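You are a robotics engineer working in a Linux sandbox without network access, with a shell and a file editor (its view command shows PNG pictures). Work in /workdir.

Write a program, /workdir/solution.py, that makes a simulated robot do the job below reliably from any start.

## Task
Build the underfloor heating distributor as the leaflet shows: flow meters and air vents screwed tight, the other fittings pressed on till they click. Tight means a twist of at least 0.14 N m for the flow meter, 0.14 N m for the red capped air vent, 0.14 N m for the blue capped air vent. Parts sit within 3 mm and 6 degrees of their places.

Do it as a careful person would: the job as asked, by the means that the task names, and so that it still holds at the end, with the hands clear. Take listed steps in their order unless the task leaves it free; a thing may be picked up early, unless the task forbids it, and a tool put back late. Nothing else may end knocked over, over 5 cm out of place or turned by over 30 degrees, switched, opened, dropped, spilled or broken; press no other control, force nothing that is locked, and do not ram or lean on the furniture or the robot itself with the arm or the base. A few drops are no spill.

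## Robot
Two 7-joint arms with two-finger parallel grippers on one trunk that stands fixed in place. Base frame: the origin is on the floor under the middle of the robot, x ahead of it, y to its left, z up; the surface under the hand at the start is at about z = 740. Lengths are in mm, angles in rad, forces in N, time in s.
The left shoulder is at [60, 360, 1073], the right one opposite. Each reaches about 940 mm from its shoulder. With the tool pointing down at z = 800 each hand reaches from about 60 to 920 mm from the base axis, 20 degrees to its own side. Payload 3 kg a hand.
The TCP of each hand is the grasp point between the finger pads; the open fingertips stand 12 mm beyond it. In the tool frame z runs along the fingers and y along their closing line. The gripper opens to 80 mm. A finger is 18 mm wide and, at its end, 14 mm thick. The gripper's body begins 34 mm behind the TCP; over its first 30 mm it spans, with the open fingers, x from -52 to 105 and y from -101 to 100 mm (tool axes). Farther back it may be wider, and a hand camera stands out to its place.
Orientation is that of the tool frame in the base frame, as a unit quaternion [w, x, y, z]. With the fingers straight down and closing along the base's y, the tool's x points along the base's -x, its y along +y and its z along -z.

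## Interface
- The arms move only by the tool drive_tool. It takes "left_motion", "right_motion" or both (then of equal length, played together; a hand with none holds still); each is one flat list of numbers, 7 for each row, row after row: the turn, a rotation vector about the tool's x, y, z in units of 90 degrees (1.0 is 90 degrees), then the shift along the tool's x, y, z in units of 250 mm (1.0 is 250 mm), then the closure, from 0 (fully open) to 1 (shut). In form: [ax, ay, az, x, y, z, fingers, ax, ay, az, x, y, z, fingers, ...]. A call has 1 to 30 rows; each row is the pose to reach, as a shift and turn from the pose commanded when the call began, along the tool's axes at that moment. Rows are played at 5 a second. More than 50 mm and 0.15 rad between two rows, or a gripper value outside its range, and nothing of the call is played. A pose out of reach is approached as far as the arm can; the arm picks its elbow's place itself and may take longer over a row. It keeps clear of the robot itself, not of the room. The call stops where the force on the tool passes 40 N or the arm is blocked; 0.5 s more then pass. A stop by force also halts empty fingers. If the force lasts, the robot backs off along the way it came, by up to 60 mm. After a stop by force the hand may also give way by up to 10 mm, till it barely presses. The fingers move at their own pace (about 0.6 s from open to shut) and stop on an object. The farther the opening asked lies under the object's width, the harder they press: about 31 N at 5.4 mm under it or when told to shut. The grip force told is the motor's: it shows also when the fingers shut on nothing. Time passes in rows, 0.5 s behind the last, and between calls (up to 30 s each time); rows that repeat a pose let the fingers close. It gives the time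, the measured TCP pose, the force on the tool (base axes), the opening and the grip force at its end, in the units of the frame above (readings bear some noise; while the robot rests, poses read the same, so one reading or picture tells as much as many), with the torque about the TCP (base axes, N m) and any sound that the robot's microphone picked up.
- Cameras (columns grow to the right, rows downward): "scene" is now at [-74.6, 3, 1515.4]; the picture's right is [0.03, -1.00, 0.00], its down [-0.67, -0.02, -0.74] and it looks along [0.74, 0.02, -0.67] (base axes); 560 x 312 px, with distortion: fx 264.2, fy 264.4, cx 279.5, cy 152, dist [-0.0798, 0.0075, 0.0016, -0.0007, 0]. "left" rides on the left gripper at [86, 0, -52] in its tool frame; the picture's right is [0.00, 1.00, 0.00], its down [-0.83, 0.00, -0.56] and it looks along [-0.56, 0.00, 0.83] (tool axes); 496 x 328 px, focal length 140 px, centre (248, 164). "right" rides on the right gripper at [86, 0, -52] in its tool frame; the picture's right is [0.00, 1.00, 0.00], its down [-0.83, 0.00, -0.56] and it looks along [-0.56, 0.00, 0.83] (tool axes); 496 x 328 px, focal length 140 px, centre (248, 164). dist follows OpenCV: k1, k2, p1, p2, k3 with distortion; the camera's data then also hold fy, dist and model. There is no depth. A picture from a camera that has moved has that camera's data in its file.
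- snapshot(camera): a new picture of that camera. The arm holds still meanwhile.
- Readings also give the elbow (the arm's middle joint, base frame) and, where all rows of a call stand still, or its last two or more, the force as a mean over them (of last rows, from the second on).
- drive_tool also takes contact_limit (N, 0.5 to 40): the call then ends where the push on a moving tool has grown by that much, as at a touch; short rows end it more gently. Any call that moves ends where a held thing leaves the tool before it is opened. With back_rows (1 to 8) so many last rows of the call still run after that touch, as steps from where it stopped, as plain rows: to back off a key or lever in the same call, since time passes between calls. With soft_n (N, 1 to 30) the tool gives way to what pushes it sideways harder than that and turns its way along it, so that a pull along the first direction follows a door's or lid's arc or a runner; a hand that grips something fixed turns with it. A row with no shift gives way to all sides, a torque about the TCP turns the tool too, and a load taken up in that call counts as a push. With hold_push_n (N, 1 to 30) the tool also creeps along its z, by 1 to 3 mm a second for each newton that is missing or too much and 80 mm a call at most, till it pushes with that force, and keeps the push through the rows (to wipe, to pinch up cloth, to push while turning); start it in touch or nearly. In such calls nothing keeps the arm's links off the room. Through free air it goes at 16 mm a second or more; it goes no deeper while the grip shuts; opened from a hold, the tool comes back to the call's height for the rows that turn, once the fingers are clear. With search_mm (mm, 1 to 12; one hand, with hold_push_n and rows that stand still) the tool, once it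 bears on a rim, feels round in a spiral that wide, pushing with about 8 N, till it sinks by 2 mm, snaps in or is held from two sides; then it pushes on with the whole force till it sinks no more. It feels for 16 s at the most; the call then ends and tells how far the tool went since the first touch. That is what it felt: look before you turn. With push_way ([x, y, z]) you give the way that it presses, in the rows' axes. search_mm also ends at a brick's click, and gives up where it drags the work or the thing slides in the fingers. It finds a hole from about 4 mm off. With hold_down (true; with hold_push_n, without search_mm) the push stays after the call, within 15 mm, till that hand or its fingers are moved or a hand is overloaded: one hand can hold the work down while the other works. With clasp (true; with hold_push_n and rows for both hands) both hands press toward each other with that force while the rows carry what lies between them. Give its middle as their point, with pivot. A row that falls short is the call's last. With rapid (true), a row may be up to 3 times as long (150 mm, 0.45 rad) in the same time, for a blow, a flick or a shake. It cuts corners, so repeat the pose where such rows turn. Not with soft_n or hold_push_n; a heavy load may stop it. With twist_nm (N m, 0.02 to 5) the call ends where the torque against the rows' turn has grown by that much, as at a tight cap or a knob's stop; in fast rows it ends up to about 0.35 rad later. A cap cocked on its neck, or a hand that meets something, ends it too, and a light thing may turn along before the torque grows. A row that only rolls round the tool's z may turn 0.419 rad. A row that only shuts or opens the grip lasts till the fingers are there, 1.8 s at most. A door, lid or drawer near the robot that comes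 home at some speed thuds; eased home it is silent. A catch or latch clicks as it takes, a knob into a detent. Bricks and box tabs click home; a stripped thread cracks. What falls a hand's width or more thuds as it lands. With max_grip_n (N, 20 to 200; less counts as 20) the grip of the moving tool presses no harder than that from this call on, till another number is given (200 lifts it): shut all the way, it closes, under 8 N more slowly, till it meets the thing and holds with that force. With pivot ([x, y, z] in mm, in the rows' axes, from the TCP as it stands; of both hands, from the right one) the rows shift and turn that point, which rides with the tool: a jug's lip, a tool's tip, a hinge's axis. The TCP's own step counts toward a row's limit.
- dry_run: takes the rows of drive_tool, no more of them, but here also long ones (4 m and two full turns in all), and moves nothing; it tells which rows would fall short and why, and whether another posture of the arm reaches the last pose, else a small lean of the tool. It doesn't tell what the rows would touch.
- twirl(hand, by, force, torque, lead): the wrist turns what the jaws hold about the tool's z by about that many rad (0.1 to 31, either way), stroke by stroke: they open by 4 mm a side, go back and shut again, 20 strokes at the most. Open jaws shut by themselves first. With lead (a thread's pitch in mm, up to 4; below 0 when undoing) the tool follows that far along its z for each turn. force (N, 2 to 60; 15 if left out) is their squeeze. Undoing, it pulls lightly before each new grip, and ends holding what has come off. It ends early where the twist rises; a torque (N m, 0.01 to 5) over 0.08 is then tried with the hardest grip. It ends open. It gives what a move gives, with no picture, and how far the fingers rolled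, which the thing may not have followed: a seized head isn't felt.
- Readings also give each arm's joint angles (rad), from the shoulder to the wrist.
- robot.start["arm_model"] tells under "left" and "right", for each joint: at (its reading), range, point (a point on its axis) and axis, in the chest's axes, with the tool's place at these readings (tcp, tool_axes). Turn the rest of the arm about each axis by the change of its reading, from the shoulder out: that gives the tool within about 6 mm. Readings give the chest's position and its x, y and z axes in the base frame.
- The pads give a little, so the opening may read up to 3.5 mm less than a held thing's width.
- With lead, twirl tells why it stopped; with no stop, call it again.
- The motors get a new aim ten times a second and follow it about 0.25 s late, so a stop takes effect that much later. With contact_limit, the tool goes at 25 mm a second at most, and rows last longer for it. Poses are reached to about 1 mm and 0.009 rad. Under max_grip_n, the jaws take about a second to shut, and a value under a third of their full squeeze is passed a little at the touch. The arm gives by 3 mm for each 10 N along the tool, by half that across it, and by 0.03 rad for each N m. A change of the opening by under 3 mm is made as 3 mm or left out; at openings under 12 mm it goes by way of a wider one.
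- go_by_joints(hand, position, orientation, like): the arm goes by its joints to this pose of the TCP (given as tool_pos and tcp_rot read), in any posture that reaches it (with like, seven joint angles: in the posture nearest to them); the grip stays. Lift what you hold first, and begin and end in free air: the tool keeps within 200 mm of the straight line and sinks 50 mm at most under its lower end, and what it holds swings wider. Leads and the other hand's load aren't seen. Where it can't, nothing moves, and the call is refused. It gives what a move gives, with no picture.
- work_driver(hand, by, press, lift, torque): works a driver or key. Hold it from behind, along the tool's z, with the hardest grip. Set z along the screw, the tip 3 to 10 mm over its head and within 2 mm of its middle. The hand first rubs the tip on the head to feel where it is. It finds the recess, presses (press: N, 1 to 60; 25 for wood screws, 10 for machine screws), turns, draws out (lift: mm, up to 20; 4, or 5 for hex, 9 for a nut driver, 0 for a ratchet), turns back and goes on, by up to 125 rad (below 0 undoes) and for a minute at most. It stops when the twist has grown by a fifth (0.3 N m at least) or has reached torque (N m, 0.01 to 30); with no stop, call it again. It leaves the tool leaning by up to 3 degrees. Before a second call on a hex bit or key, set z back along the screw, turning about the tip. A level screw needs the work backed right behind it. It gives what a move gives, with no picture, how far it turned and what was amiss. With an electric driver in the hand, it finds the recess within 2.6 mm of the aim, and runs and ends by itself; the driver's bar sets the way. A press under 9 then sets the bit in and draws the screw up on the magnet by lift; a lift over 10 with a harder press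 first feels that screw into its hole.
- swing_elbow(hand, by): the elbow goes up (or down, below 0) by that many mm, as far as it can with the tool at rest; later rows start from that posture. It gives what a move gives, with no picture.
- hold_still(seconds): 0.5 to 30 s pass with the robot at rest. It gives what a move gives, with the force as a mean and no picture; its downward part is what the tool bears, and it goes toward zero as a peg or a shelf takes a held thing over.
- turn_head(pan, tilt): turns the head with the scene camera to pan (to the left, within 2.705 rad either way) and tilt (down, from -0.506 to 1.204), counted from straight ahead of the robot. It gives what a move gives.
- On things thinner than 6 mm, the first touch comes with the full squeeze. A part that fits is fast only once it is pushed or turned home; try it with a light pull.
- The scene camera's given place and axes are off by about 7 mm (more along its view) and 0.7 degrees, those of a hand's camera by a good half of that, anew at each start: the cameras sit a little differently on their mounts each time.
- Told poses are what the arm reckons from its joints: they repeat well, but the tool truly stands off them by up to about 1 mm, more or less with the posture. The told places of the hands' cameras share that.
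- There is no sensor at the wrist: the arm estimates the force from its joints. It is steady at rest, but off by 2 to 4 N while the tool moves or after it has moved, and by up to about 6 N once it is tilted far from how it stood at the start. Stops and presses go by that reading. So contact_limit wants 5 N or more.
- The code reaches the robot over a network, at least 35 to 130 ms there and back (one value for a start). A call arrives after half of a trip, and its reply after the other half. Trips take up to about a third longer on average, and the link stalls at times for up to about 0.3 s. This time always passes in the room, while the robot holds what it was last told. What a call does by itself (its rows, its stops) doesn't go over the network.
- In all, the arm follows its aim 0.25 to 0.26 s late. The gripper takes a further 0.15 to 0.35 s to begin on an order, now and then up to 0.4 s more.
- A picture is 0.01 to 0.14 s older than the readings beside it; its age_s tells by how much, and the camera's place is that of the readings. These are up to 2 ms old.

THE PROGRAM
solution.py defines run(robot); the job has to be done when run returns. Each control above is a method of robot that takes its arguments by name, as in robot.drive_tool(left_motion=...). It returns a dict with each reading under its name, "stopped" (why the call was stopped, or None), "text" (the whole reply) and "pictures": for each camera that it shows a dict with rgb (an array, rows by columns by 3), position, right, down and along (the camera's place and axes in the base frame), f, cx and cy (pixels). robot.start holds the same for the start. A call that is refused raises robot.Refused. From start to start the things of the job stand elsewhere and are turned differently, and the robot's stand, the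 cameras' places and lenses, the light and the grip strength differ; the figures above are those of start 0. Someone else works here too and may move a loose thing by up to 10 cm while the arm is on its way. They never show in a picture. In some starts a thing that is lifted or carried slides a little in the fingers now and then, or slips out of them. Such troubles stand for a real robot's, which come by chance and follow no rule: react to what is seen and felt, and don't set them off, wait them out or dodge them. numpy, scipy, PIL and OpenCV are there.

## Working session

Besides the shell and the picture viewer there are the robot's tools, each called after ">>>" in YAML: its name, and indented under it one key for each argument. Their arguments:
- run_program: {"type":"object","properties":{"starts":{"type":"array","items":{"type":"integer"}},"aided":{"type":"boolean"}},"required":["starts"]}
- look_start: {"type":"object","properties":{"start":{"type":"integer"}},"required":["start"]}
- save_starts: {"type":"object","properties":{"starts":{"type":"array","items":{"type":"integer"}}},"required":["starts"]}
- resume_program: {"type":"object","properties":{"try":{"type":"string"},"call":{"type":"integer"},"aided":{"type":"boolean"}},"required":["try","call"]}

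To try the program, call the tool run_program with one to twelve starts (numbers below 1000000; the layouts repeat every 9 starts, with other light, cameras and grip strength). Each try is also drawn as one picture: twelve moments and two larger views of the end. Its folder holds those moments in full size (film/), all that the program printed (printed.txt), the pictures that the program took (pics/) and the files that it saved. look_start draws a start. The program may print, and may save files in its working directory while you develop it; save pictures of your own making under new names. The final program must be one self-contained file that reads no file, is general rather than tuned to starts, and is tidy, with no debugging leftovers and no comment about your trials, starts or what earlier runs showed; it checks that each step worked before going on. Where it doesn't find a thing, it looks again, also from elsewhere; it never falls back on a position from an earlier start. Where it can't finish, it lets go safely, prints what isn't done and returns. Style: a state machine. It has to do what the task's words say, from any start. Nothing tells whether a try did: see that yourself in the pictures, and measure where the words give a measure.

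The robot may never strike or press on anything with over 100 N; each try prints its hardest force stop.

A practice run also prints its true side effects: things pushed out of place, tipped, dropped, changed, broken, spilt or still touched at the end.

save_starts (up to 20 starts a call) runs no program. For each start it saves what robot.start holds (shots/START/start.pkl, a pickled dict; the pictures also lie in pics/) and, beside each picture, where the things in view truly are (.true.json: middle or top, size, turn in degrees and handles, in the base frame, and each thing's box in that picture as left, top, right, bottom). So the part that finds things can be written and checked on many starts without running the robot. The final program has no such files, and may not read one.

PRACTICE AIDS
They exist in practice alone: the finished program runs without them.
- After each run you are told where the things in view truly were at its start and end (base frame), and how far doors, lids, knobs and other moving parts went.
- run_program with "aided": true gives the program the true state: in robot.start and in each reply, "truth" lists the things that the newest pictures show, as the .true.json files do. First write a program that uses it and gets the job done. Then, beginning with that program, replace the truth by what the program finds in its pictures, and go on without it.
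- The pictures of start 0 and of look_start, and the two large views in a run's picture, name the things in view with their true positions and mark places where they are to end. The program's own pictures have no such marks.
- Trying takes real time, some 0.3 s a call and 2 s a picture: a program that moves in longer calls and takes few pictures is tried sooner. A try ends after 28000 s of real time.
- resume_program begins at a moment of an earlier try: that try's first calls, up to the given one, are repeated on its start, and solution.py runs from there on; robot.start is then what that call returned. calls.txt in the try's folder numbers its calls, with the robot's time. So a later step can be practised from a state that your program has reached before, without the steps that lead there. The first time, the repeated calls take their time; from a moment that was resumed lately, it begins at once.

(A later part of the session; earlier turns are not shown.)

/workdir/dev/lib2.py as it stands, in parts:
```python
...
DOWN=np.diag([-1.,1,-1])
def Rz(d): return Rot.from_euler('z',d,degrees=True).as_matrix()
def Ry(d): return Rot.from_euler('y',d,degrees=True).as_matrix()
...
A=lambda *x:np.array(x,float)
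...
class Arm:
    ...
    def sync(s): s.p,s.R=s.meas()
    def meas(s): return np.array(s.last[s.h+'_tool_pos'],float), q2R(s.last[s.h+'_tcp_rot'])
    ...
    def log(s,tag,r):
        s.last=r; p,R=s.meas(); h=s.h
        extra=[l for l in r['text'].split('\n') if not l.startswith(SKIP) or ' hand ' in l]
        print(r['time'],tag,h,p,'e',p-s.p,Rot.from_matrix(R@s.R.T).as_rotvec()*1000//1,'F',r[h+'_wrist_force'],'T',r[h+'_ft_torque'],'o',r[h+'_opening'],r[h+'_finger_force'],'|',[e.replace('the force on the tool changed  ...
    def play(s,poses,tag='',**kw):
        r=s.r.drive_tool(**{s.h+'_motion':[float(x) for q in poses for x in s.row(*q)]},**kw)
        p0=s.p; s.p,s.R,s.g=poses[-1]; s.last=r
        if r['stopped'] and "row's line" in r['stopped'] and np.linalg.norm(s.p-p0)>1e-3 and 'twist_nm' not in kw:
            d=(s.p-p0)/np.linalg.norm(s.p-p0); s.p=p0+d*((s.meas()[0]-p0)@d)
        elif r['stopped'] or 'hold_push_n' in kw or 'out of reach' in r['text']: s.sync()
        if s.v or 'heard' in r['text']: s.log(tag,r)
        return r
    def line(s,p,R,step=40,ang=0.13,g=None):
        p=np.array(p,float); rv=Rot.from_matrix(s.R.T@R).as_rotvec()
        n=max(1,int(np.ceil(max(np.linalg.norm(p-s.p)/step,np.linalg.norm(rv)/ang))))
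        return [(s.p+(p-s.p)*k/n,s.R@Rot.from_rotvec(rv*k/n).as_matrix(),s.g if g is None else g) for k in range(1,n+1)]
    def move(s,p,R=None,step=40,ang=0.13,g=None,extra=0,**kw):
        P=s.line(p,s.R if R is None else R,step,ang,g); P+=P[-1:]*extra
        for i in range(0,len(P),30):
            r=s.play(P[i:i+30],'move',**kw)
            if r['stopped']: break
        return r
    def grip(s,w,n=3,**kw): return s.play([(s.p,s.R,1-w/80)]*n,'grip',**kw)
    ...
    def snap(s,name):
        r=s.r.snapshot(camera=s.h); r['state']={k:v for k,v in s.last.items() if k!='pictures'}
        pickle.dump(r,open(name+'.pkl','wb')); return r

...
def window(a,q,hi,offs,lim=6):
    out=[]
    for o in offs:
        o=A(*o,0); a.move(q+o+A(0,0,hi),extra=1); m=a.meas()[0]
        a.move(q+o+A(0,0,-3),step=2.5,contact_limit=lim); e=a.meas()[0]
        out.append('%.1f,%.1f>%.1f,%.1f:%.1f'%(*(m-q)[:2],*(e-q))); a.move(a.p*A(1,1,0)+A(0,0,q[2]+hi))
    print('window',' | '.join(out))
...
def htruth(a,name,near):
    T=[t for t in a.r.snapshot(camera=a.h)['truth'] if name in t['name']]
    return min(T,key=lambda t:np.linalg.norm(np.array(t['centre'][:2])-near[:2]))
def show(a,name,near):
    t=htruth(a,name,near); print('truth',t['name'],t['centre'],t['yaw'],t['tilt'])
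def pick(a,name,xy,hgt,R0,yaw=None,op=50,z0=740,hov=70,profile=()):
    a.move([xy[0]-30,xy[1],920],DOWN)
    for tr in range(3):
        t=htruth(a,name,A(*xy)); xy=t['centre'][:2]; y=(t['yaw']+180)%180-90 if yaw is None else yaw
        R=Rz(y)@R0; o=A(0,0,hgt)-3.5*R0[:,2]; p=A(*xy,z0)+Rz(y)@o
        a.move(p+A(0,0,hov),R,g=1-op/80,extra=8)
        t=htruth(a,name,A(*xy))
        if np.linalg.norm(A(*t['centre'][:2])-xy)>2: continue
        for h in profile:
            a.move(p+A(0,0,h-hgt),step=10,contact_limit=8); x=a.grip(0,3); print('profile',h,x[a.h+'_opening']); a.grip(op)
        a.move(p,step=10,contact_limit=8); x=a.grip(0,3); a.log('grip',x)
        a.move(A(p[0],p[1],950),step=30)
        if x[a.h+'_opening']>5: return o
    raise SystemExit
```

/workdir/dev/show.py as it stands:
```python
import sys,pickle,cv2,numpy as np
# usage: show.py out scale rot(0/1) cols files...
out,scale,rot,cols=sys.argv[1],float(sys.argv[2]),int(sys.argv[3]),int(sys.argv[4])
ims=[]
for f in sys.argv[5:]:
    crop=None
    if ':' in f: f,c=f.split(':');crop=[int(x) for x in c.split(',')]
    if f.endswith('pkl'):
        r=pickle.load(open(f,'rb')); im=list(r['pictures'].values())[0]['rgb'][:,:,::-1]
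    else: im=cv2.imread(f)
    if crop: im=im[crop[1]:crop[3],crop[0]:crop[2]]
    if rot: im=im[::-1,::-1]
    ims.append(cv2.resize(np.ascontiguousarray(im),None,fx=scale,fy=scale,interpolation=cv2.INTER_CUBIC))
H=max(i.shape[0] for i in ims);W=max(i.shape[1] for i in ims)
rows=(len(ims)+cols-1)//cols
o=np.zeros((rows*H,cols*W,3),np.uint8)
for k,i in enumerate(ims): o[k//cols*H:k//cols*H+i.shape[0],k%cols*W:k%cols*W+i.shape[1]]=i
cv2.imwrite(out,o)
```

View /workdir/v/a.png

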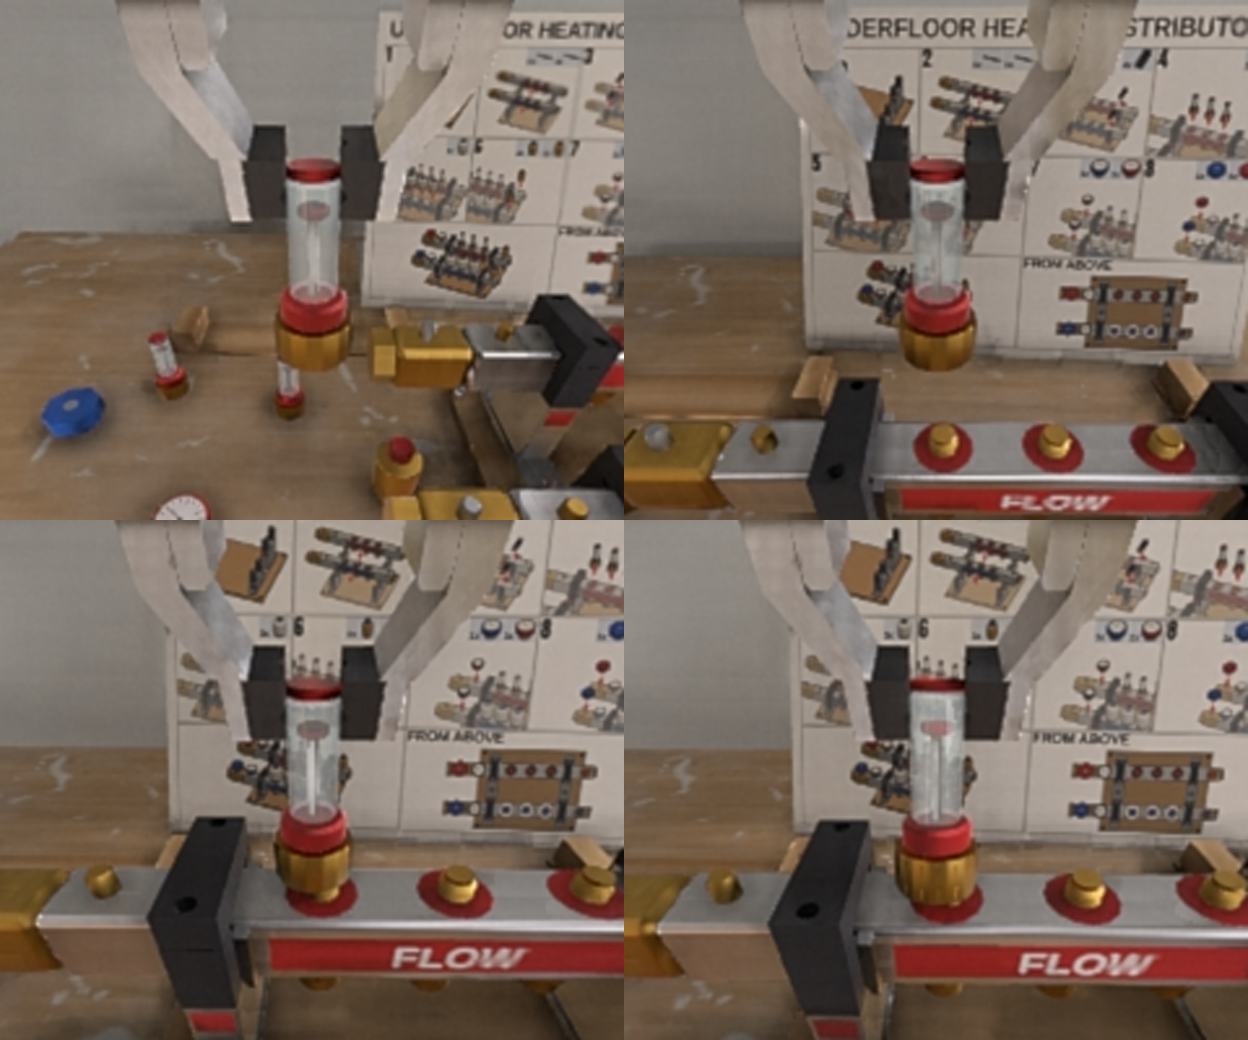

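```bash
cd /workdir
python3 - <<'EOF'
s=open('/workdir/dev/lib2.py').read()
a=s.index("        p0=s.p; s.p,s.R,s.g=poses[-1]"); b=s.index("    def line(")
s=s[:a]+"""        s.p,s.R,s.g=poses[-1]; s.last=r
        if s.v or 'heard' in r['text'] or 'out of reach' in r['text']: s.log(tag,r)
        s.sync()
        return r
    def servo(s,p,R=None,tol=.35,**kw):
        R=s.R if R is None else R; r=s.move(p,R,**kw); n=0
        while n<4 and (np.linalg.norm((s.p-p)*A(1,1,.4))>tol or Rot.from_matrix(s.R.T@R).magnitude()>.008): r=s.move(p,R); n+=1
        s.ns=n; return r
    def dz(s,d,**kw): return s.move(s.p+A(0,0,d),**kw)
    def turn(s,c,deg,dz=0,ang=8,**kw):
        n=int(np.ceil(abs(deg)/ang)); c=A(c[0],c[1],0)
        return s.play([(c+Rz(deg*k/n)@(s.p-c)+A(0,0,dz*k/n),Rz(deg*k/n)@s.R,s.g) for k in range(1,n+1)],'turn',**kw)
    def yaw(s): return np.degrees(np.arctan2(-s.R[0,1],s.R[1,1]))
"""+s[b:]
s=s.replace("""        for i in range(0,len(P),30):
            r=s.play(P[i:i+30],'move',**kw)""","""        for i in range(0,len(P),30):
            r=s.play(P[i:i+30],'move',**kw)""")
s=s.replace("""o=A(*o,0); a.move(q+o+A(0,0,hi),extra=1); m=a.meas()[0]
        a.move(q+o+A(0,0,-3),step=2.5,contact_limit=lim)""","""o=A(*o,0); a.servo(q+o+A(0,0,hi),R); m=a.meas()[0]
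        a.dz(-hi-3,step=2.5,contact_limit=lim)""").replace("""    out=[]
    for o in offs""","""    out=[]; R=a.R
    for o in offs""").replace("out.append('%.1f,%.1f>%.1f,%.1f:%.1f'%(*(m-q)[:2],*(e-q)))","out.append('%d %.1f,%.1f>%.1f,%.1f:%.1f'%(a.ns,*(m-q)[:2],*(e-q)))")
s=s.replace("a.move(p+A(0,0,hov),R,g=1-op/80,extra=8)","a.servo(p+A(0,0,hov),R,g=1-op/80,extra=8)").replace("a.move(p,step=10,contact_limit=8); x=a.grip(0,3)","a.move(p,R,step=10,contact_limit=8); x=a.grip(0,3)")
s=s.replace("'e',p-s.p,Rot.from_matrix(R@s.R.T).as_rotvec()*1000//1,","'yaw %.1f'%np.degrees(np.arctan2(-R[0,1],R[1,1])),")
open('/workdir/dev/lib2.py','w').write(s)
EOF
cat > dev/e6.py <<'EOF'
def run(robot):
    r=Arm(robot,'right'); l=Arm(robot,'left')
    a=l; R0=Ry(-15)@DOWN
    o=pick(a,'flow',(729,214),38,R0,yaw=0,op=40)
    c=A(806,23.3,840); q=c+o
    a.move(q+A(0,0,60),R0); a.snap('f1'); a.servo(q+A(0,0,14),R0); a.snap('f2'); show(a,'flow',q)
    window(a,q,12,[(0,0),(-1,0),(1,0),(0,-1),(0,1),(0,-2),(0,2),(-2,0),(2,0)],lim=5)
    show(a,'flow',q)
    a.servo(c+Rz(20)@o+A(0,0,12),Rz(20)@R0)
    a.log('touch',a.dz(-15,step=2,contact_limit=6)); a.snap('f3'); show(a,'flow',q)
    for k in range(14):
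        x=a.turn(c,-80,dz=-1.5 if k<2 else -.4,twist_nm=.25); a.log('turn',x); show(a,'flow',q)
        z=a.p[2]
        a.grip(24); a.turn(c,20-a.yaw()); a.servo(c*A(1,1,0)+Rz(20)@o*A(1,1,0)+A(0,0,z),Rz(20)@R0); a.log('grip',a.grip(0))
EOF
cat dev/lib2.py dev/e6.py > solution.py; sed -n 194,197p runs/015_start0/calls.txt
```

```text
194 281.4 s drive_tool
195 283.8 s drive_tool
196 285.4 s drive_tool
197 285.4 s snapshot
```

>>> resume_program:
  try: "015_start0"
  call: 195
  aided: true

```text
start 0: the program ran to its end; ended at 516 s after 201 calls; force stops 1, the hardest at 42 N; side effects: heat meter1 is still touched; picture: runs/016_start0/film.png
truly, at the start (base frame, mm): red banded manifold bar middle [930.0, 258.0, 778.0], turned -90.0 degrees; blue banded manifold bar middle [930.0, -267.0, 778.0], turned -90.0 degrees; bar clamp middle [566.0, 288.0, 747.0], turned -123.0 degrees; bar clamp middle [606.0, 342.0, 747.0], turned -94.0 degrees; bar clamp middle [598.0, -376.0, 747.0], turned -52.0 degrees; bar clamp middle [744.0, -388.0, 747.0], turned -95.0 degrees; flow meter middle [729.0, 214.0, 769.0], turned -76.0 degrees; flow meter middle [835.0, 234.0, 769.0], turned -120.0 degrees; flow meter middle [856.0, 337.0, 769.0], turned -126.0 degrees; valve actuator middle [847.0, -238.0, 765.0], turned -81.0 degrees; valve actuator middle [746.0, -205.0, 765.0], turned -112.0 degrees; valve actuator middle [857.0, -348.0, 765.0], turned -60.0 degrees; red capped air vent middle [764.0, 160.0, 764.0], turned -65.0 degrees; blue capped air vent middle [833.0, -167.0, 764.0], turned -117.0 degrees; red dial thermometer middle [730.0, 291.0, 751.0], turned -97.0 degrees; blue dial thermometer middle [734.0, -290.0, 751.0],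 turned -63.0 degrees
truly, at the end (base frame, mm): red banded manifold bar middle [806.0, -2.0, 820.0], turned -90.0 degrees; blue banded manifold bar middle [710.0, -3.0, 792.0], turned -90.0 degrees; bar clamp middle [806.0, 63.0, 848.0], turned -90.0 degrees; bar clamp middle [710.0, 63.0, 820.0], turned -90.0 degrees; bar clamp middle [710.0, -113.0, 820.0], turned -90.0 degrees; bar clamp middle [806.0, -113.0, 848.0], turned -90.0 degrees; flow meter middle [806.0, 23.0, 870.0], turned -34.0 degrees; flow meter middle [835.0, 234.0, 769.0], turned -120.0 degrees; flow meter middle [856.0, 337.0, 769.0], turned -126.0 degrees; valve actuator middle [847.0, -238.0, 765.0], turned -81.0 degrees; valve actuator middle [746.0, -205.0, 765.0], turned -112.0 degrees; valve actuator middle [857.0, -348.0, 765.0], turned -60.0 degrees; blue capped air vent middle [833.0, -167.0, 764.0], turned -117.0 degrees; blue dial thermometer middle [734.0, -290.0, 751.0], turned -63.0 degrees; red handwheel middle [672.0, -310.0, 751.0], turned -92.0 degrees; leaflet middle [1080.0, -56.0, 873.0], turned -93.0 degrees
.9 F [0.2, -0.1, 1.1] T [0.18, 0.05, 0.11] o 14.3 30.7 | ['stops so far: 1, the hardest at 42 N']
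441.8 turn left [806.2  24.3 889.2] yaw -60.2 F [0.1, 1.0, 2.6] T [0.03, 0.0, -0.09] o 14.3 30.6 | ['stops so far: 1, the hardest at 42 N']
truth flow meter [806.0, 23.0, 872.0] 25.0 0
451.5 grip left [804.9  23.  889.1] yaw 20.1 F [0.5, 0.1, 1.8] T [0.15, 0.11, -0.01] o 14.3 30.7 | ['stops so far: 1, the hardest at 42 N']
454.8 turn left [805.5  23.7 888.7] yaw -59.9 F [0.9, 0.2, 0.4] T [-0.01, -0.13, 0.04] o 14.3 30.9 | ['stops so far: 1, the hardest at 42 N']
truth flow meter [806.0, 22.0, 872.0] -55.0 0
464.3 grip left [805.3  23.  889. ] yaw 19.8 F [0.2, -0.9, 1.1] T [0.21, -0.1, 0.0] o 13.9 31.2 | ['stops so far: 1, the hardest at 42 N']
468.1 turn left [805.4  23.9 888.4] yaw -60.2 F [1.1, 0.9, 2.0] T [-0.03, 0.05, -0.1] o 13.9 31.3 | ['stops so far: 1, the hardest at 42 N']
truth flow meter [806.0, 23.0, 872.0] -135.0 0
474.5 grip left [805.3  23.2 888.7] yaw 20.0 F [1.1, 0.4, 1.1] T [0.1, -0.14, -0.09] o 14.3 31.4 | ['stops so far: 1, the hardest at 42 N']
475.9 turn left [805.2  23.5 888.6] yaw 1.2 F [0.3, -0.6, 2.3] T [0.09, -0.09, 0.17] o 14.3 30.5 | ['stops so far: 1, the hardest at 42 N', 'stopped in row 3 (left hand): the torque grew by the amount asked; the commanded pose is now the measured one']
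truth flow meter [806.0, 23.0, 872.0] -154.0 0
481.8 grip left [805.4  23.3 888.8] yaw 19.9 F [0.3, 1.1, 1.7] T [0.05, -0.13, 0.02] o 14.3 30.8 | ['stops so far: 1, the hardest at 42 N']
484.7 turn left [805.4  23.7 888.2] yaw -60.4 F [1.0, -0.3, 0.8] T [-0.07, 0.05, -0.08] o 14.3 31.0 | ['stops so far: 1, the hardest at 42 N']
truth flow meter [806.0, 23.0, 871.0] 126.0 0
494.4 grip left [805.   23.  888.5] yaw 19.9 F [0.9, 1.3, 0.8] T [0.06, 0.02, 0.19] o 14.0 31.1 | ['stops so far: 1, the hardest at 42 N']
497.0 turn left [805.1  24.  888.1] yaw -60.2 F [0.3, -0.4, 1.3] T [0.25, 0.04, 0.08] o 14.0 31.2 | ['stops so far: 1, the hardest at 42 N']
truth flow meter [806.0, 23.0, 871.0] 46.0 0
503.8 grip left [804.9  23.2 888.5] yaw 19.6 F [1.5, 0.8, 1.1] T [0.13, 0.11, 0.13] o 14.4 30.9 | ['stops so far: 1, the hardest at 42 N']
506.4 turn left [805.8  24.4 887.9] yaw -60.2 F [-0.1, 0.8, 0.9] T [-0.03, 0.02, 0.03] o 14.4 30.7 | ['stops so far: 1, the hardest at 42 N']
truth flow meter [806.0, 23.0, 870.0] -34.0 0
516.1 grip left [805.3  23.1 887.6] yaw 19.9 F [1.2, 0.0, 1.1] T [0.05, -0.03, -0.08] o 14.3 30.6 | ['stops so far: 1, the hardest at 42 N']
```

```bash
cd /workdir; R=runs/016_start0; sed "s/'stops so far: 1, the hardest at 42 N'//" $R/printed.txt | cut -c1-400 | head -32; python3 dev/show.py v/a.png 2.2 1 3 $R/f1.pkl:148,100,348,300 $R/f2.pkl:148,100,348,300 $R/f3.pkl:148,100,348,300
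```

```text
295.7 grip left [727.2 214.1 806.6] yaw -0.2 F [1.0, 0.8, 1.2] T [-0.06, 0.03, 0.01] o 13.7 31.4 | []
truth flow meter [806.0, 22.0, 875.0] -75.0 0
window 4 0.1,-0.2>0.4,-0.6:9.4 | 1 -0.9,0.0>-0.8,-0.4:9.3 | 4 1.3,-0.3>0.3,0.2:9.8 | 4 0.1,-0.7>0.3,-0.6:9.6 | 1 0.3,1.1>0.8,0.5:9.7 | 4 0.5,-2.1>0.2,-2.2:13.0 | 2 -0.1,1.8>-0.1,1.5:11.0 | 4 -2.6,-0.1>-2.6,-0.2:9.7 | 4 2.3,0.2>2.2,0.0:13.0
truth flow meter [809.0, 23.0, 879.0] -75.0 1
356.0 touch left [804.2  21.6 893.4] yaw 19.9 F [0.0, 0.3, 0.1] T [0.15, -0.12, 0.01] o 13.9 31.1 | [, "stopped in row 4 (left hand): touch;  row's line, as far along as the tool got"]
truth flow meter [806.0, 22.0, 878.0] -55.0 0
358.6 turn left [804.2  24.2 892.9] yaw -59.6 F [1.0, 0.7, 1.3] T [0.13, 0.04, -0.12] o 13.9 31.6 | []
truth flow meter [805.0, 22.0, 877.0] -135.0 1
368.1 grip left [805.6  22.6 892.9] yaw 20.0 F [1.2, -0.7, 1.4] T [0.16, -0.17, 0.13] o 14.3 31.5 | []
370.7 turn left [805.3  23.9 892.1] yaw -60.0 F [3.0, -1.6, 1.8] T [0.11, -0.04, 0.01] o 14.3 30.6 | []
truth flow meter [805.0, 24.0, 875.0] 145.0 0
380.3 grip left [804.9  23.1 891.9] yaw 19.7 F [0.8, 1.1, 0.8] T [0.18, -0.08, -0.03] o 14.3 31.3 | []
384.9 turn left [805.9  23.8 891.4] yaw -60.4 F [0.2, 0.6, 1.2] T [-0.01, -0.26, -0.02] o 14.3 31.2 | []
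truth flow meter [806.0, 22.0, 874.0] 65.0 0
393.3 grip left [805.   23.1 891.2] yaw 19.9 F [1.0, -0.6, 0.5] T [0.06, -0.04, 0.09] o 13.9 30.8 | []
395.9 turn left [804.9  24.5 890.7] yaw -60.6 F [-0.3, -0.6, 1.5] T [0.13, 0.05, -0.17] o 13.9 31.0 | []
truth flow meter [806.0, 23.0, 874.0] -16.0 0
402.6 grip left [805.2  23.1 890.8] yaw 19.9 F [1.3, 0.1, 2.2] T [0.15, 0.03, 0.09] o 14.3 31.2 | []
405.1 turn left [805.4  24.4 890.2] yaw -60.2 F [-0.7, -0.1, 1.7] T [0.04, 0.01, 0.09] o 14.3 31.2 | []
truth flow meter [806.0, 23.0, 874.0] -96.0 0
415.4 grip left [805.1  23.4 890.9] yaw 19.7 F [1.4, -0.4, 1.3] T [0.05, -0.06, 0.07] o 14.3 31.0 | []
417.9 turn left [805.8  24.3 890.4] yaw -60.4 F [0.2, -0.5, 0.6] T [0.2, -0.05, -0.05] o 14.3 31.4 | []
truth flow meter [806.0, 23.0, 873.0] -176.0 0
429.2 grip left [805.6  22.8 890.4] yaw 20.0 F [1.9, -0.5, 0.9] T [0.22, -0.11, 0.17] o 13.9 31.0 | []
431.8 turn left [805.1  24.1 889.8] yaw -60.0 F [0.7, 1.1, 1.1] T [0.14, 0.11, -0.01] o 13.9 31.0 | []
truth flow meter [806.0, 23.0, 873.0] 105.0 0
438.5 grip left [804.9  23.4 889.9] yaw 19.9 F [0.2, -0.1, 1.1] T [0.18, 0.05, 0.11] o 14.3 30.7 | []
441.8 turn left [806.2  24.3 889.2] yaw -60.2 F [0.1, 1.0, 2.6] T [0.03, 0.0, -0.09] o 14.3 30.6 | []
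truth flow meter [806.0, 23.0, 872.0] 25.0 0
451.5 grip left [804.9  23.  889.1] yaw 20.1 F [0.5, 0.1, 1.8] T [0.15, 0.11, -0.01] o 14.3 30.7 | []
454.8 turn left [805.5  23.7 888.7] yaw -59.9 F [0.9, 0.2, 0.4] T [-0.01, -0.13, 0.04] o 14.3 30.9 | []
truth flow meter [806.0, 22.0, 872.0] -55.0 0
```

View /workdir/v/a.png

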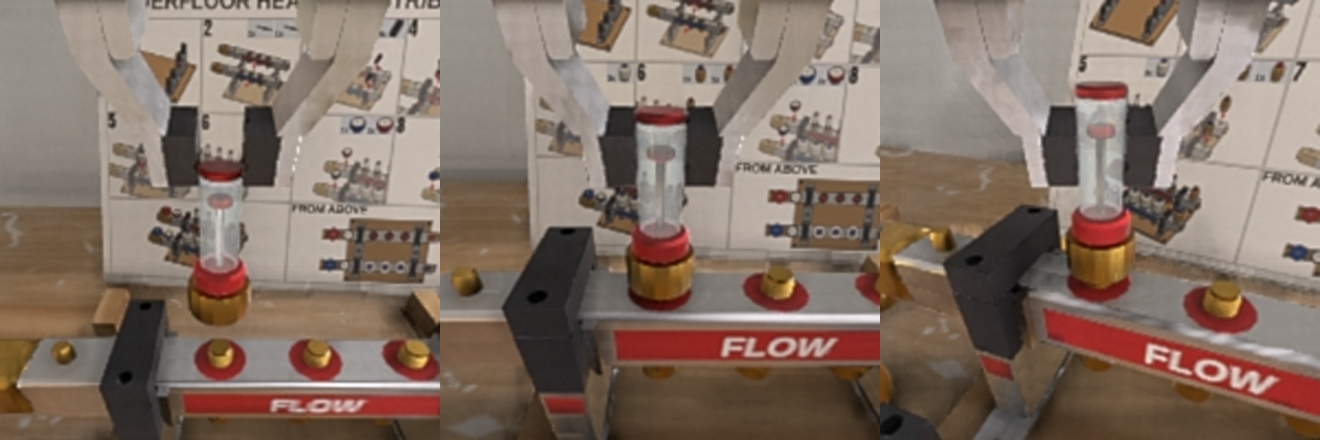

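```bash
cd /workdir
cat > dev/e7.py <<'EOF'
def run(robot):
    a=Arm(robot,'left'); R0=Ry(-15)@DOWN; o=A(0,0,38)-3.5*R0[:,2]
    c=A(806,23.3,840); q=c+o
    for k in range(4):
        for j in range(8):
            x=a.turn(c,-10,ang=3.4); t=htruth(a,'flow',q); print('   ',x['time'],'yaw %.1f'%a.yaw(),t['yaw'],t['centre'][2],x['left_ft_torque'],x['left_wrist_force'],x['left_opening'],[l for l in x['text'].split('\n') if 'heard' in l])
        z=a.p[2]
        a.log('open',a.grip(24)); show(a,'flow',q); a.turn(c,20-a.yaw()); a.servo(c*A(1,1,0)+Rz(20)@o*A(1,1,0)+A(0,0,z),Rz(20)@R0); a.log('grip',a.grip(0))
    a.grip(24); a.dz(50)
EOF
sed -i "s/if not l.startswith(SKIP) or ' hand ' in l\]/if (not l.startswith(SKIP) or ' hand ' in l) and 'stops so far' not in l]/" dev/lib2.py
cat dev/lib2.py dev/e7.py > solution.py; tail -1 runs/016_start0/calls.txt
```

```text
396 516.1 s drive_tool
```

>>> resume_program:
  try: "016_start0"
  call: 396
  aided: true

```text
start 0: the program ran to its end; ended at 591 s after 93 calls; force stops 1, the hardest at 42 N; side effects: none; picture: runs/017_start0/film.png
truly, at the start (base frame, mm): red banded manifold bar middle [930.0, 258.0, 778.0], turned -90.0 degrees; blue banded manifold bar middle [930.0, -267.0, 778.0], turned -90.0 degrees; bar clamp middle [566.0, 288.0, 747.0], turned -123.0 degrees; bar clamp middle [606.0, 342.0, 747.0], turned -94.0 degrees; bar clamp middle [598.0, -376.0, 747.0], turned -52.0 degrees; bar clamp middle [744.0, -388.0, 747.0], turned -95.0 degrees; flow meter middle [729.0, 214.0, 769.0], turned -76.0 degrees; flow meter middle [835.0, 234.0, 769.0], turned -120.0 degrees; flow meter middle [856.0, 337.0, 769.0], turned -126.0 degrees; valve actuator middle [847.0, -238.0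, 765.0], turned -81.0 degrees; valve actuator middle [746.0, -205.0, 765.0], turned -112.0 degrees; valve actuator middle [857.0, -348.0, 765.0], turned -60.0 degrees; red capped air vent middle [764.0, 160.0, 764.0], turned -65.0 degrees; blue capped air vent middle [833.0, -167.0, 764.0], turned -117.0 degrees; red dial thermometer middle [730.0, 291.0, 751.0], turned -97.0 degrees; blue dial thermometer middle [734.0, -290.0, 751.0], turned -63.0 degrees
truly, at the end (base frame, mm): red banded manifold bar middle [806.0, -2.0, 820.0], turned -90.0 degrees; blue banded manifold bar middle [710.0, -3.0, 792.0], turned -90.0 degrees; bar clamp middle [806.0, 63.0, 848.0], turned -90.0 degrees; bar clamp middle [710.0, 63.0, 820.0], turned -90.0 degrees; bar clamp middle [710.0, -113.0, 820.0], turned -90.0 degrees; bar clamp middle [806.0, -113.0, 848.0], turned -90.0 degrees; flow meter middle [806.0, 23.0, 870.0], turned -137.0 degrees; flow meter middle [835.0, 234.0, 769.0], turned -120.0 degrees; flow meter middle [856.0, 337.0, 769.0], turned -126.0 degrees; valve actuator middle [847.0, -238.0, 765.0], turned -81.0 degrees; valve actuator middle [746.0, -205.0, 765.0], turned -112.0 degrees; valve actuator middle [857.0, -348.0, 765.0], turned -60.0 degrees; blue capped air vent middle [833.0, -167.0, 764.0], turned -117.0 degrees; blue dial thermometer middle [734.0, -290.0, 751.0], turned -63.0 degrees; red handwheel middle [672.0, -310.0, 751.0], turned -92.0 degrees; leaflet middle [1080.0, -56.0, 873.0], turned -93.0 degrees
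1 -133.0 870.0 [-0.01, -0.04, 0.26] [1.2, -0.3, 1.3] 14.0 []
    539.3 yaw -9.8 -137.0 870.0 [0.08, 0.0, 0.32] [-2.0, 0.4, 2.3] 14.3 []
    540.5 yaw -19.7 -137.0 870.0 [0.22, -0.07, 0.34] [0.6, -0.6, 1.6] 14.4 []
    541.8 yaw -29.9 -137.0 870.0 [0.21, 0.02, 0.2] [0.1, -0.6, 1.3] 14.0 []
    543.0 yaw -39.7 -137.0 870.0 [0.06, -0.07, 0.26] [-1.0, 0.9, 2.3] 14.2 []
    544.2 yaw -49.9 -137.0 870.0 [0.11, -0.18, 0.32] [-1.3, 0.4, 1.1] 14.4 []
    545.4 yaw -59.9 -137.0 870.0 [0.23, 0.09, 0.09] [-0.6, -0.3, 0.8] 14.0 []
547.0 open left [805.5  24.6 886.9] yaw -59.9 F [0.8, 0.2, 1.2] T [0.21, 0.02, 0.07] o 24.1 0.1 | []
truth flow meter [806.0, 23.0, 870.0] -137.0 0
552.7 grip left [804.9  23.2 886.8] yaw 20.0 F [0.9, 0.0, 2.0] T [0.09, -0.01, 0.11] o 14.3 30.9 | []
    553.9 yaw 10.4 -137.0 870.0 [0.04, -0.05, 0.32] [0.7, -0.9, 2.8] 14.4 []
    555.1 yaw 0.2 -137.0 870.0 [0.12, -0.16, 0.13] [1.8, -0.8, 1.3] 14.0 []
    556.3 yaw -9.3 -137.0 870.0 [0.18, 0.03, 0.34] [-3.5, 0.1, 1.3] 14.2 []
    557.5 yaw -19.6 -137.0 870.0 [0.05, -0.1, 0.16] [0.7, 0.0, 1.6] 14.4 []
    558.8 yaw -29.7 -137.0 870.0 [0.09, 0.0, 0.08] [0.3, -1.4, 1.5] 14.0 []
    560.0 yaw -39.5 -137.0 870.0 [0.2, 0.25, 0.22] [-2.8, 1.6, 2.8] 14.2 []
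    561.2 yaw -49.7 -137.0 870.0 [0.22, -0.01, 0.1] [0.6, -0.4, 1.9] 14.4 []
    562.4 yaw -59.9 -137.0 870.0 [0.1, -0.05, 0.06] [-0.4, -0.1, 1.1] 14.0 []
564.0 open left [805.7  24.8 886.8] yaw -59.9 F [1.1, 0.2, 1.0] T [0.1, -0.07, -0.05] o 24.1 0.0 | []
truth flow meter [806.0, 23.0, 870.0] -137.0 0
570.5 grip left [805.  23. 887.] yaw 20.1 F [0.5, 0.3, 0.7] T [0.11, -0.11, 0.03] o 14.3 30.7 | []
    571.7 yaw 10.3 -137.0 870.0 [0.21, 0.07, 0.29] [-2.3, -0.3, 1.6] 14.4 []
    572.9 yaw 0.1 -137.0 870.0 [0.06, -0.1, 0.16] [1.1, 1.8, 1.6] 14.0 []
    574.2 yaw -9.5 -137.0 870.0 [0.27, 0.07, 0.25] [-1.9, 1.1, 3.2] 14.2 []
    575.4 yaw -19.6 -137.0 870.0 [0.18, 0.14, 0.13] [1.5, -0.3, 2.2] 14.4 []
    576.6 yaw -29.7 -137.0 870.0 [0.15, -0.12, 0.27] [0.3, -1.3, 1.7] 14.0 []
    577.8 yaw -39.5 -137.0 870.0 [0.17, -0.12, 0.35] [-0.4, 0.2, 1.8] 14.2 []
    579.1 yaw -49.9 -137.0 870.0 [0.12, 0.02, 0.05] [-3.7, 1.4, 1.8] 14.4 []
    580.4 yaw -60.2 -137.0 870.0 [0.16, -0.05, 0.22] [-0.3, -0.2, 1.2] 14.0 []
581.8 open left [805.2  24.6 887.2] yaw -60.2 F [0.8, 0.0, 1.3] T [0.14, -0.06, 0.09] o 24.1 0.1 | []
truth flow meter [806.0, 22.0, 870.0] -137.0 0
588.4 grip left [805.2  22.9 887.4] yaw 20.3 F [1.1, -0.5, 3.1] T [0.11, 0.1, 0.13] o 14.3 31.0 | []
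```

```bash
cd /workdir; cat runs/017_start0/printed.txt | cut -c1-200 | head -16
```

```text
    517.3 yaw 9.8 -44.0 870.0 [0.11, -0.09, -0.03] [1.7, 0.4, 0.8] 14.3 []
    518.5 yaw -0.2 -54.0 870.0 [0.18, -0.08, -0.11] [1.8, 0.0, 1.4] 14.3 []
    519.9 yaw -10.0 -64.0 870.0 [0.17, -0.16, 0.12] [-0.4, 2.7, 0.9] 14.3 []
    521.9 yaw -20.0 -74.0 870.0 [0.22, -0.21, -0.06] [0.6, -1.1, 0.8] 14.3 []
    523.1 yaw -30.1 -84.0 870.0 [0.1, 0.01, 0.04] [0.4, -0.4, 0.8] 14.3 []
    524.3 yaw -40.0 -94.0 870.0 [0.21, -0.07, -0.01] [-0.1, -0.4, -0.7] 14.3 []
    525.5 yaw -50.1 -104.0 870.0 [0.14, 0.27, 0.1] [0.7, -0.1, -1.7] 14.3 []
    526.8 yaw -59.9 -113.0 870.0 [0.04, 0.13, -0.16] [0.2, 0.3, -1.4] 14.3 []
529.1 open left [806.1  22.9 887.5] yaw -59.9 F [0.4, 1.4, 1.9] T [-0.04, -0.13, -0.05] o 24.3 0.1 | []
truth flow meter [806.0, 23.0, 870.0] -113.0 0
535.7 grip left [804.8  23.1 886.9] yaw 20.0 F [1.4, -0.1, 0.5] T [0.06, -0.05, 0.03] o 14.0 30.6 | []
    536.9 yaw 10.1 -123.0 870.0 [0.12, -0.07, 0.09] [1.7, -0.8, 1.2] 14.0 []
    538.1 yaw 0.1 -133.0 870.0 [-0.01, -0.04, 0.26] [1.2, -0.3, 1.3] 14.0 []
    539.3 yaw -9.8 -137.0 870.0 [0.08, 0.0, 0.32] [-2.0, 0.4, 2.3] 14.3 []
    540.5 yaw -19.7 -137.0 870.0 [0.22, -0.07, 0.34] [0.6, -0.6, 1.6] 14.4 []
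    541.8 yaw -29.9 -137.0 870.0 [0.21, 0.02, 0.2] [0.1, -0.6, 1.3] 14.0 []
```

```bash
cd /workdir
cat > dev/e8.py <<'EOF'
def seat(a,name,c,o,R0,yaw,offs,hi,tag,op):
    q=c+Rz(yaw)@o; R=Rz(yaw)@R0
    a.move(A(q[0],q[1],950),R); a.move(q+A(0,0,50),R); a.snap(tag+'1'); a.servo(q+A(0,0,hi),R,step=10,contact_limit=8); a.snap(tag+'2'); show(a,name,q)
    window(a,q,hi,offs,lim=5)
    a.servo(q+A(0,0,hi),R); a.log('touch',a.dz(-hi-3,step=2,contact_limit=6)); show(a,name,q); print(q)
    a.log('press',a.dz(-25,step=2,contact_limit=28)); show(a,name,q); a.snap(tag+'3')
    a.grip(op); a.dz(70); a.snap(tag+'4'); show(a,name,q)
def run(robot):
    r=Arm(robot,'right'); l=Arm(robot,'left'); l.move([600,350,950],DOWN)
    W=[(0,0),(-1,0),(1,0),(-2,0),(2,0),(-3,0),(3,0),(0,-2),(0,2)]
    R0=Ry(-8)@DOWN
    o=pick(r,'actuator',(857,-348),32,R0,yaw=0,op=56,profile=(56,52,48,40,24)); r.snap('a0')
    seat(r,'actuator',A(710,-24.7,812),o,R0,0,W,14,'a',48); r.move([600,-350,950],DOWN)
    o=pick(l,'thermo',(730,291),15,DOWN,yaw=-7,op=50,profile=(28,24,20,11)); l.snap('t0')
    seat(l,'thermo',A(806,101.8,840),o,DOWN,-70,W,14,'t',42); l.move([600,350,950],DOWN)
    o=pick(l,'wheel',(820,410),15,DOWN,yaw=0,op=60,profile=(28,24,20,11)); l.snap('w0')
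    seat(l,'wheel',A(710,147.8,812),o,DOWN,-60,W,16,'w',52); l.move([600,350,950],DOWN)
EOF
cat dev/lib2.py dev/e8.py > solution.py; tail -1 runs/017_start0/calls.txt
```

```text
489 590.7 s drive_tool
```

>>> resume_program:
  try: "017_start0"
  call: 489
  aided: true

```text
start 0: the program crashed; ended at 779 s after 180 calls; force stops 0; side effects: none; picture: runs/018_start0/film.png
truly, at the start (base frame, mm): red banded manifold bar middle [930.0, 258.0, 778.0], turned -90.0 degrees; blue banded manifold bar middle [930.0, -267.0, 778.0], turned -90.0 degrees; bar clamp middle [566.0, 288.0, 747.0], turned -123.0 degrees; bar clamp middle [606.0, 342.0, 747.0], turned -94.0 degrees; bar clamp middle [598.0, -376.0, 747.0], turned -52.0 degrees; bar clamp middle [744.0, -388.0, 747.0], turned -95.0 degrees; flow meter middle [729.0, 214.0, 769.0], turned -76.0 degrees; flow meter middle [835.0, 234.0, 769.0], turned -120.0 degrees; flow meter middle [856.0, 337.0, 769.0], turned -126.0 degrees; valve actuator middle [847.0, -238.0, 765.0], turned -81.0 degrees; valve actuator middle [746.0, -205.0, 765.0], turned -112.0 degrees; valve actuator middle [857.0, -348.0, 765.0], turned -60.0 degrees; red capped air vent middle [764.0, 160.0, 764.0], turned -65.0 degrees; blue capped air vent middle [833.0, -167.0, 764.0], turned -117.0 degrees; red dial thermometer middle [730.0, 291.0, 751.0], turned -97.0 degrees; blue dial thermometer middle [734.0, -290.0, 751.0], turned -63.0 degrees
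truly, at the end (base frame, mm): red banded manifold bar middle [806.0, -1.0, 820.0], turned -90.0 degrees; blue banded manifold bar middle [710.0, -2.0, 792.0], turned -90.0 degrees; bar clamp middle [806.0, 63.0, 848.0], turned -90.0 degrees; bar clamp middle [710.0, 63.0, 820.0], turned -90.0 degrees; bar clamp middle [710.0, -113.0, 820.0], turned -90.0 degrees; bar clamp middle [806.0, -113.0, 848.0], turned -90.0 degrees; flow meter middle [806.0, 24.0, 870.0], turned -137.0 degrees; flow meter middle [835.0, 234.0, 769.0], turned -120.0 degrees; flow meter middle [856.0, 337.0, 769.0], turned -126.0 degrees; valve actuator middle [847.0, -238.0, 765.0], turned -81.0 degrees; valve actuator middle [746.0, -205.0, 765.0], turned -112.0 degrees; valve actuator middle [710.0, -26.0, 838.0], turned -61.0 degrees; red capped air vent middle [764.0, 160.0, 764.0], turned -65.0 degrees; blue capped air vent middle [833.0, -167.0, 764.0], turned -117.0 degrees; red dial thermometer middle [807.0, 102.0, 851.0], turned -159.0 degrees; blue dial thermometer middle [734.0, -290.0, 751.0], turned -63.0 degrees
actuator [712.0, -26.0, 846.0] -61.0 1
[709.51 -24.7  847.47]
681.8 move right [708.7 -24.8 848.2] yaw -0.0 F [-1.7, 0.8, 2.0] T [-0.3, 0.01, -0.13] o 38.2 30.4 | ['heard: snap', "stopped in row 13 (right hand): touch;  row's line, as far along as the tool got"]
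681.8 press right [708.7 -24.8 848.2] yaw -0.0 F [-1.7, 0.8, 2.0] T [-0.3, 0.01, -0.13] o 38.2 30.4 | ['heard: snap', "stopped in row 13 (right hand): touch;  row's line, as far along as the tool got"]
truth valve actuator [711.0, -26.0, 838.0] -61.0 1
truth valve actuator [710.0, -26.0, 838.0] -61.0 0
profile 28 32.2
profile 24 32.8
profile 20 32.9
profile 11 34.1
711.4 grip left [730.1 290.8 758.9] yaw -6.9 F [0.6, 0.5, 1.4] T [0.06, -0.03, -0.02] o 33.0 30.7 | []
truth red dial thermometer [806.0, 103.0, 864.0] -159.0 0
window 4 -0.4,-0.7>-0.2,-0.6:6.8 | 1 -1.1,-0.1>-0.6,-0.2:6.6 | 0 1.1,-0.3>0.7,-0.3:7.8 | 4 -1.5,0.7>-1.0,0.8:6.9 | 0 1.9,-0.2>2.7,-0.1:9.8 | 0 -3.0,-0.3>-1.5,0.6:7.3 | 4 2.4,-0.3>2.8,-0.4:9.9 | 2 -0.2,-2.2>-0.1,-2.5:9.9 | 4 0.2,2.7>-0.4,1.8:6.8
768.1 touch left [806.2 102.  865.3] yaw -70.1 F [0.7, 0.1, 1.8] T [0.02, -0.25, -0.01] o 32.9 31.0 | ["stopped in row 7 (left hand): touch;  row's line, as far along as the tool got"]
truth red dial thermometer [806.0, 102.0, 857.0] -159.0 2
[806.  101.8 858.5]
771.5 move left [806.9 101.3 858.7] yaw -70.0 F [-0.3, 1.2, 3.6] T [0.15, -0.08, 0.09] o 33.0 31.1 | ['heard: snap', "stopped in row 13 (left hand): touch;  row's line, as far along as the tool got"]
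771.5 press left [806.9 101.3 858.7] yaw -70.0 F [-0.3, 1.2, 3.6] T [0.15, -0.08, 0.09] o 33.0 31.1 | ['heard: snap', "stopped in row 13 (left hand): touch;  row's line, as far along as the tool got"]
truth red dial thermometer [807.0, 101.0, 851.0] -159.0 0
truth red dial thermometer [807.0, 102.0, 851.0] -159.0 0
Traceback (most recent call last):
  File "solution.py", line 105, in run
    o=pick(l,'wheel',(820,410),15,DOWN,yaw=0,op=60,profile=(28,24,20,11)); l.snap('w0')
  File "solution.py", line 79, in pick
    t=htruth(a,name,A(*xy)); xy=t['centre'][:2]; y=(t['yaw']+180)%180-90 if yaw is None else yaw
  File "solution.py", line 73, in htruth
    return min(T,key=lambda t:np.linalg.norm(np.array(t['centre'][:2])-near[:2]))
ValueError: min() iterable argument is empty
```

```bash
cd /workdir; cat runs/018_start0/printed.txt | cut -c1-300 | head -40
```

```text
profile 56 17.7
profile 52 37.2
profile 48 37.2
profile 40 37.7
profile 24 38.4
625.3 grip right [ 856.2 -347.6  775.6] yaw 0.2 F [-0.7, -0.7, -0.9] T [-0.01, 0.01, -0.12] o 38.4 30.5 | []
truth valve actuator [712.0, -25.0, 852.0] -60.0 0
window 0 -0.0,0.3>-0.0,0.5:9.8 | 2 -0.8,0.2>-1.0,0.0:1.8 | 0 0.8,0.1>1.0,0.2:9.3 | 4 -2.4,0.2>-1.6,0.1:1.8 | 4 2.6,0.2>2.6,0.3:10.0 | 1 -3.2,-0.1>-2.3,0.3:1.6 | 0 2.8,-0.1>3.3,0.0:9.8 | 4 0.3,-2.1>0.8,-2.1:9.9 | 4 -0.1,2.3>0.3,2.3:9.8
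678.6 touch right [709.4 -24.7 856.5] yaw -0.0 F [-1.2, 0.6, -0.4] T [-0.17, 0.02, -0.03] o 38.4 30.7 | ["stopped in row 6 (right hand): touch;  row's line, as far along as the tool got"]
truth valve actuator [712.0, -26.0, 846.0] -61.0 1
[709.51 -24.7  847.47]
681.8 move right [708.7 -24.8 848.2] yaw -0.0 F [-1.7, 0.8, 2.0] T [-0.3, 0.01, -0.13] o 38.2 30.4 | ['heard: snap', "stopped in row 13 (right hand): touch;  row's line, as far along as the tool got"]
681.8 press right [708.7 -24.8 848.2] yaw -0.0 F [-1.7, 0.8, 2.0] T [-0.3, 0.01, -0.13] o 38.2 30.4 | ['heard: snap', "stopped in row 13 (right hand): touch;  row's line, as far along as the tool got"]
truth valve actuator [711.0, -26.0, 838.0] -61.0 1
truth valve actuator [710.0, -26.0, 838.0] -61.0 0
profile 28 32.2
profile 24 32.8
profile 20 32.9
profile 11 34.1
711.4 grip left [730.1 290.8 758.9] yaw -6.9 F [0.6, 0.5, 1.4] T [0.06, -0.03, -0.02] o 33.0 30.7 | []
truth red dial thermometer [806.0, 103.0, 864.0] -159.0 0
window 4 -0.4,-0.7>-0.2,-0.6:6.8 | 1 -1.1,-0.1>-0.6,-0.2:6.6 | 0 1.1,-0.3>0.7,-0.3:7.8 | 4 -1.5,0.7>-1.0,0.8:6.9 | 0 1.9,-0.2>2.7,-0.1:9.8 | 0 -3.0,-0.3>-1.5,0.6:7.3 | 4 2.4,-0.3>2.8,-0.4:9.9 | 2 -0.2,-2.2>-0.1,-2.5:9.9 | 4 0.2,2.7>-0.4,1.8:6.8
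768.1 touch left [806.2 102.  865.3] yaw -70.1 F [0.7, 0.1, 1.8] T [0.02, -0.25, -0.01] o 32.9 31.0 | ["stopped in row 7 (left hand): touch;  row's line, as far along as the tool got"]
truth red dial thermometer [806.0, 102.0, 857.0] -159.0 2
[806.  101.8 858.5]
771.5 move left [806.9 101.3 858.7] yaw -70.0 F [-0.3, 1.2, 3.6] T [0.15, -0.08, 0.09] o 33.0 31.1 | ['heard: snap', "stopped in row 13 (left hand): touch;  row's line, as far along as the tool got"]
771.5 press left [806.9 101.3 858.7] yaw -70.0 F [-0.3, 1.2, 3.6] T [0.15, -0.08, 0.09] o 33.0 31.1 | ['heard: snap', "stopped in row 13 (left hand): touch;  row's line, as far along as the tool got"]
truth red dial thermometer [807.0, 101.0, 851.0] -159.0 0
truth red dial thermometer [807.0, 102.0, 851.0] -159.0 0
Traceback (most recent call last):
  File "solution.py", line 105, in run
    o=pick(l,'wheel',(820,410),15,DOWN,yaw=0,op=60,profile=(28,24,20,11)); l.snap('w0')
  File "solution.py", line 79, in pick
    t=htruth(a,name,A(*xy)); xy=t['centre'][:2]; y=(t['yaw']+180)%180-90 if yaw is None else yaw
  File "solution.py", line 73, in htruth
    return min(T,key=lambda t:np.linalg.norm(np.array(t['centre'][:2])-near[:2]))
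```

```bash
cd /workdir
cat > dev/e9.py <<'EOF'
def run(robot):
    a=Arm(robot,'left'); W=[(0,0),(-1,0),(1,0),(-2,0),(2,0),(-3,0),(3,0),(0,-2),(0,2)]
    p=A(820,410,740+15+3.5)
    a.servo(p+A(0,0,50),DOWN,g=1-60/80); a.snap('w00')
    for h in (28,24,20,11,15):
        a.grip(60); a.move(p+A(0,0,h-15),DOWN,step=10,contact_limit=8); a.log('prof %d'%h,a.grip(0))
    a.dz(190); a.snap('w0')
    q=A(710,148.5,812+18.5); R=Rz(-60)@DOWN; hi=16
    a.move(A(q[0],q[1],950),R); a.move(q+A(0,0,50),R); a.snap('w1'); a.servo(q+A(0,0,hi),R,step=10,contact_limit=8); a.snap('w2')
    window(a,q,hi,W,lim=5)
    a.servo(q+A(0,0,hi),R); a.log('touch',a.dz(-hi-3,step=2,contact_limit=6))
    a.log('press',a.dz(-25,step=2,contact_limit=28)); a.snap('w3')
    a.grip(52); a.dz(70); a.snap('w4'); print([t for t in robot.snapshot(camera='left')['truth'] if 'wheel' in t['name']])
EOF
cat dev/lib2.py dev/e9.py > solution.py; tail -3 runs/018_start0/calls.txt
```

```text
667 777.4 s drive_tool
668 779.2 s drive_tool
669 779.3 s snapshot
```

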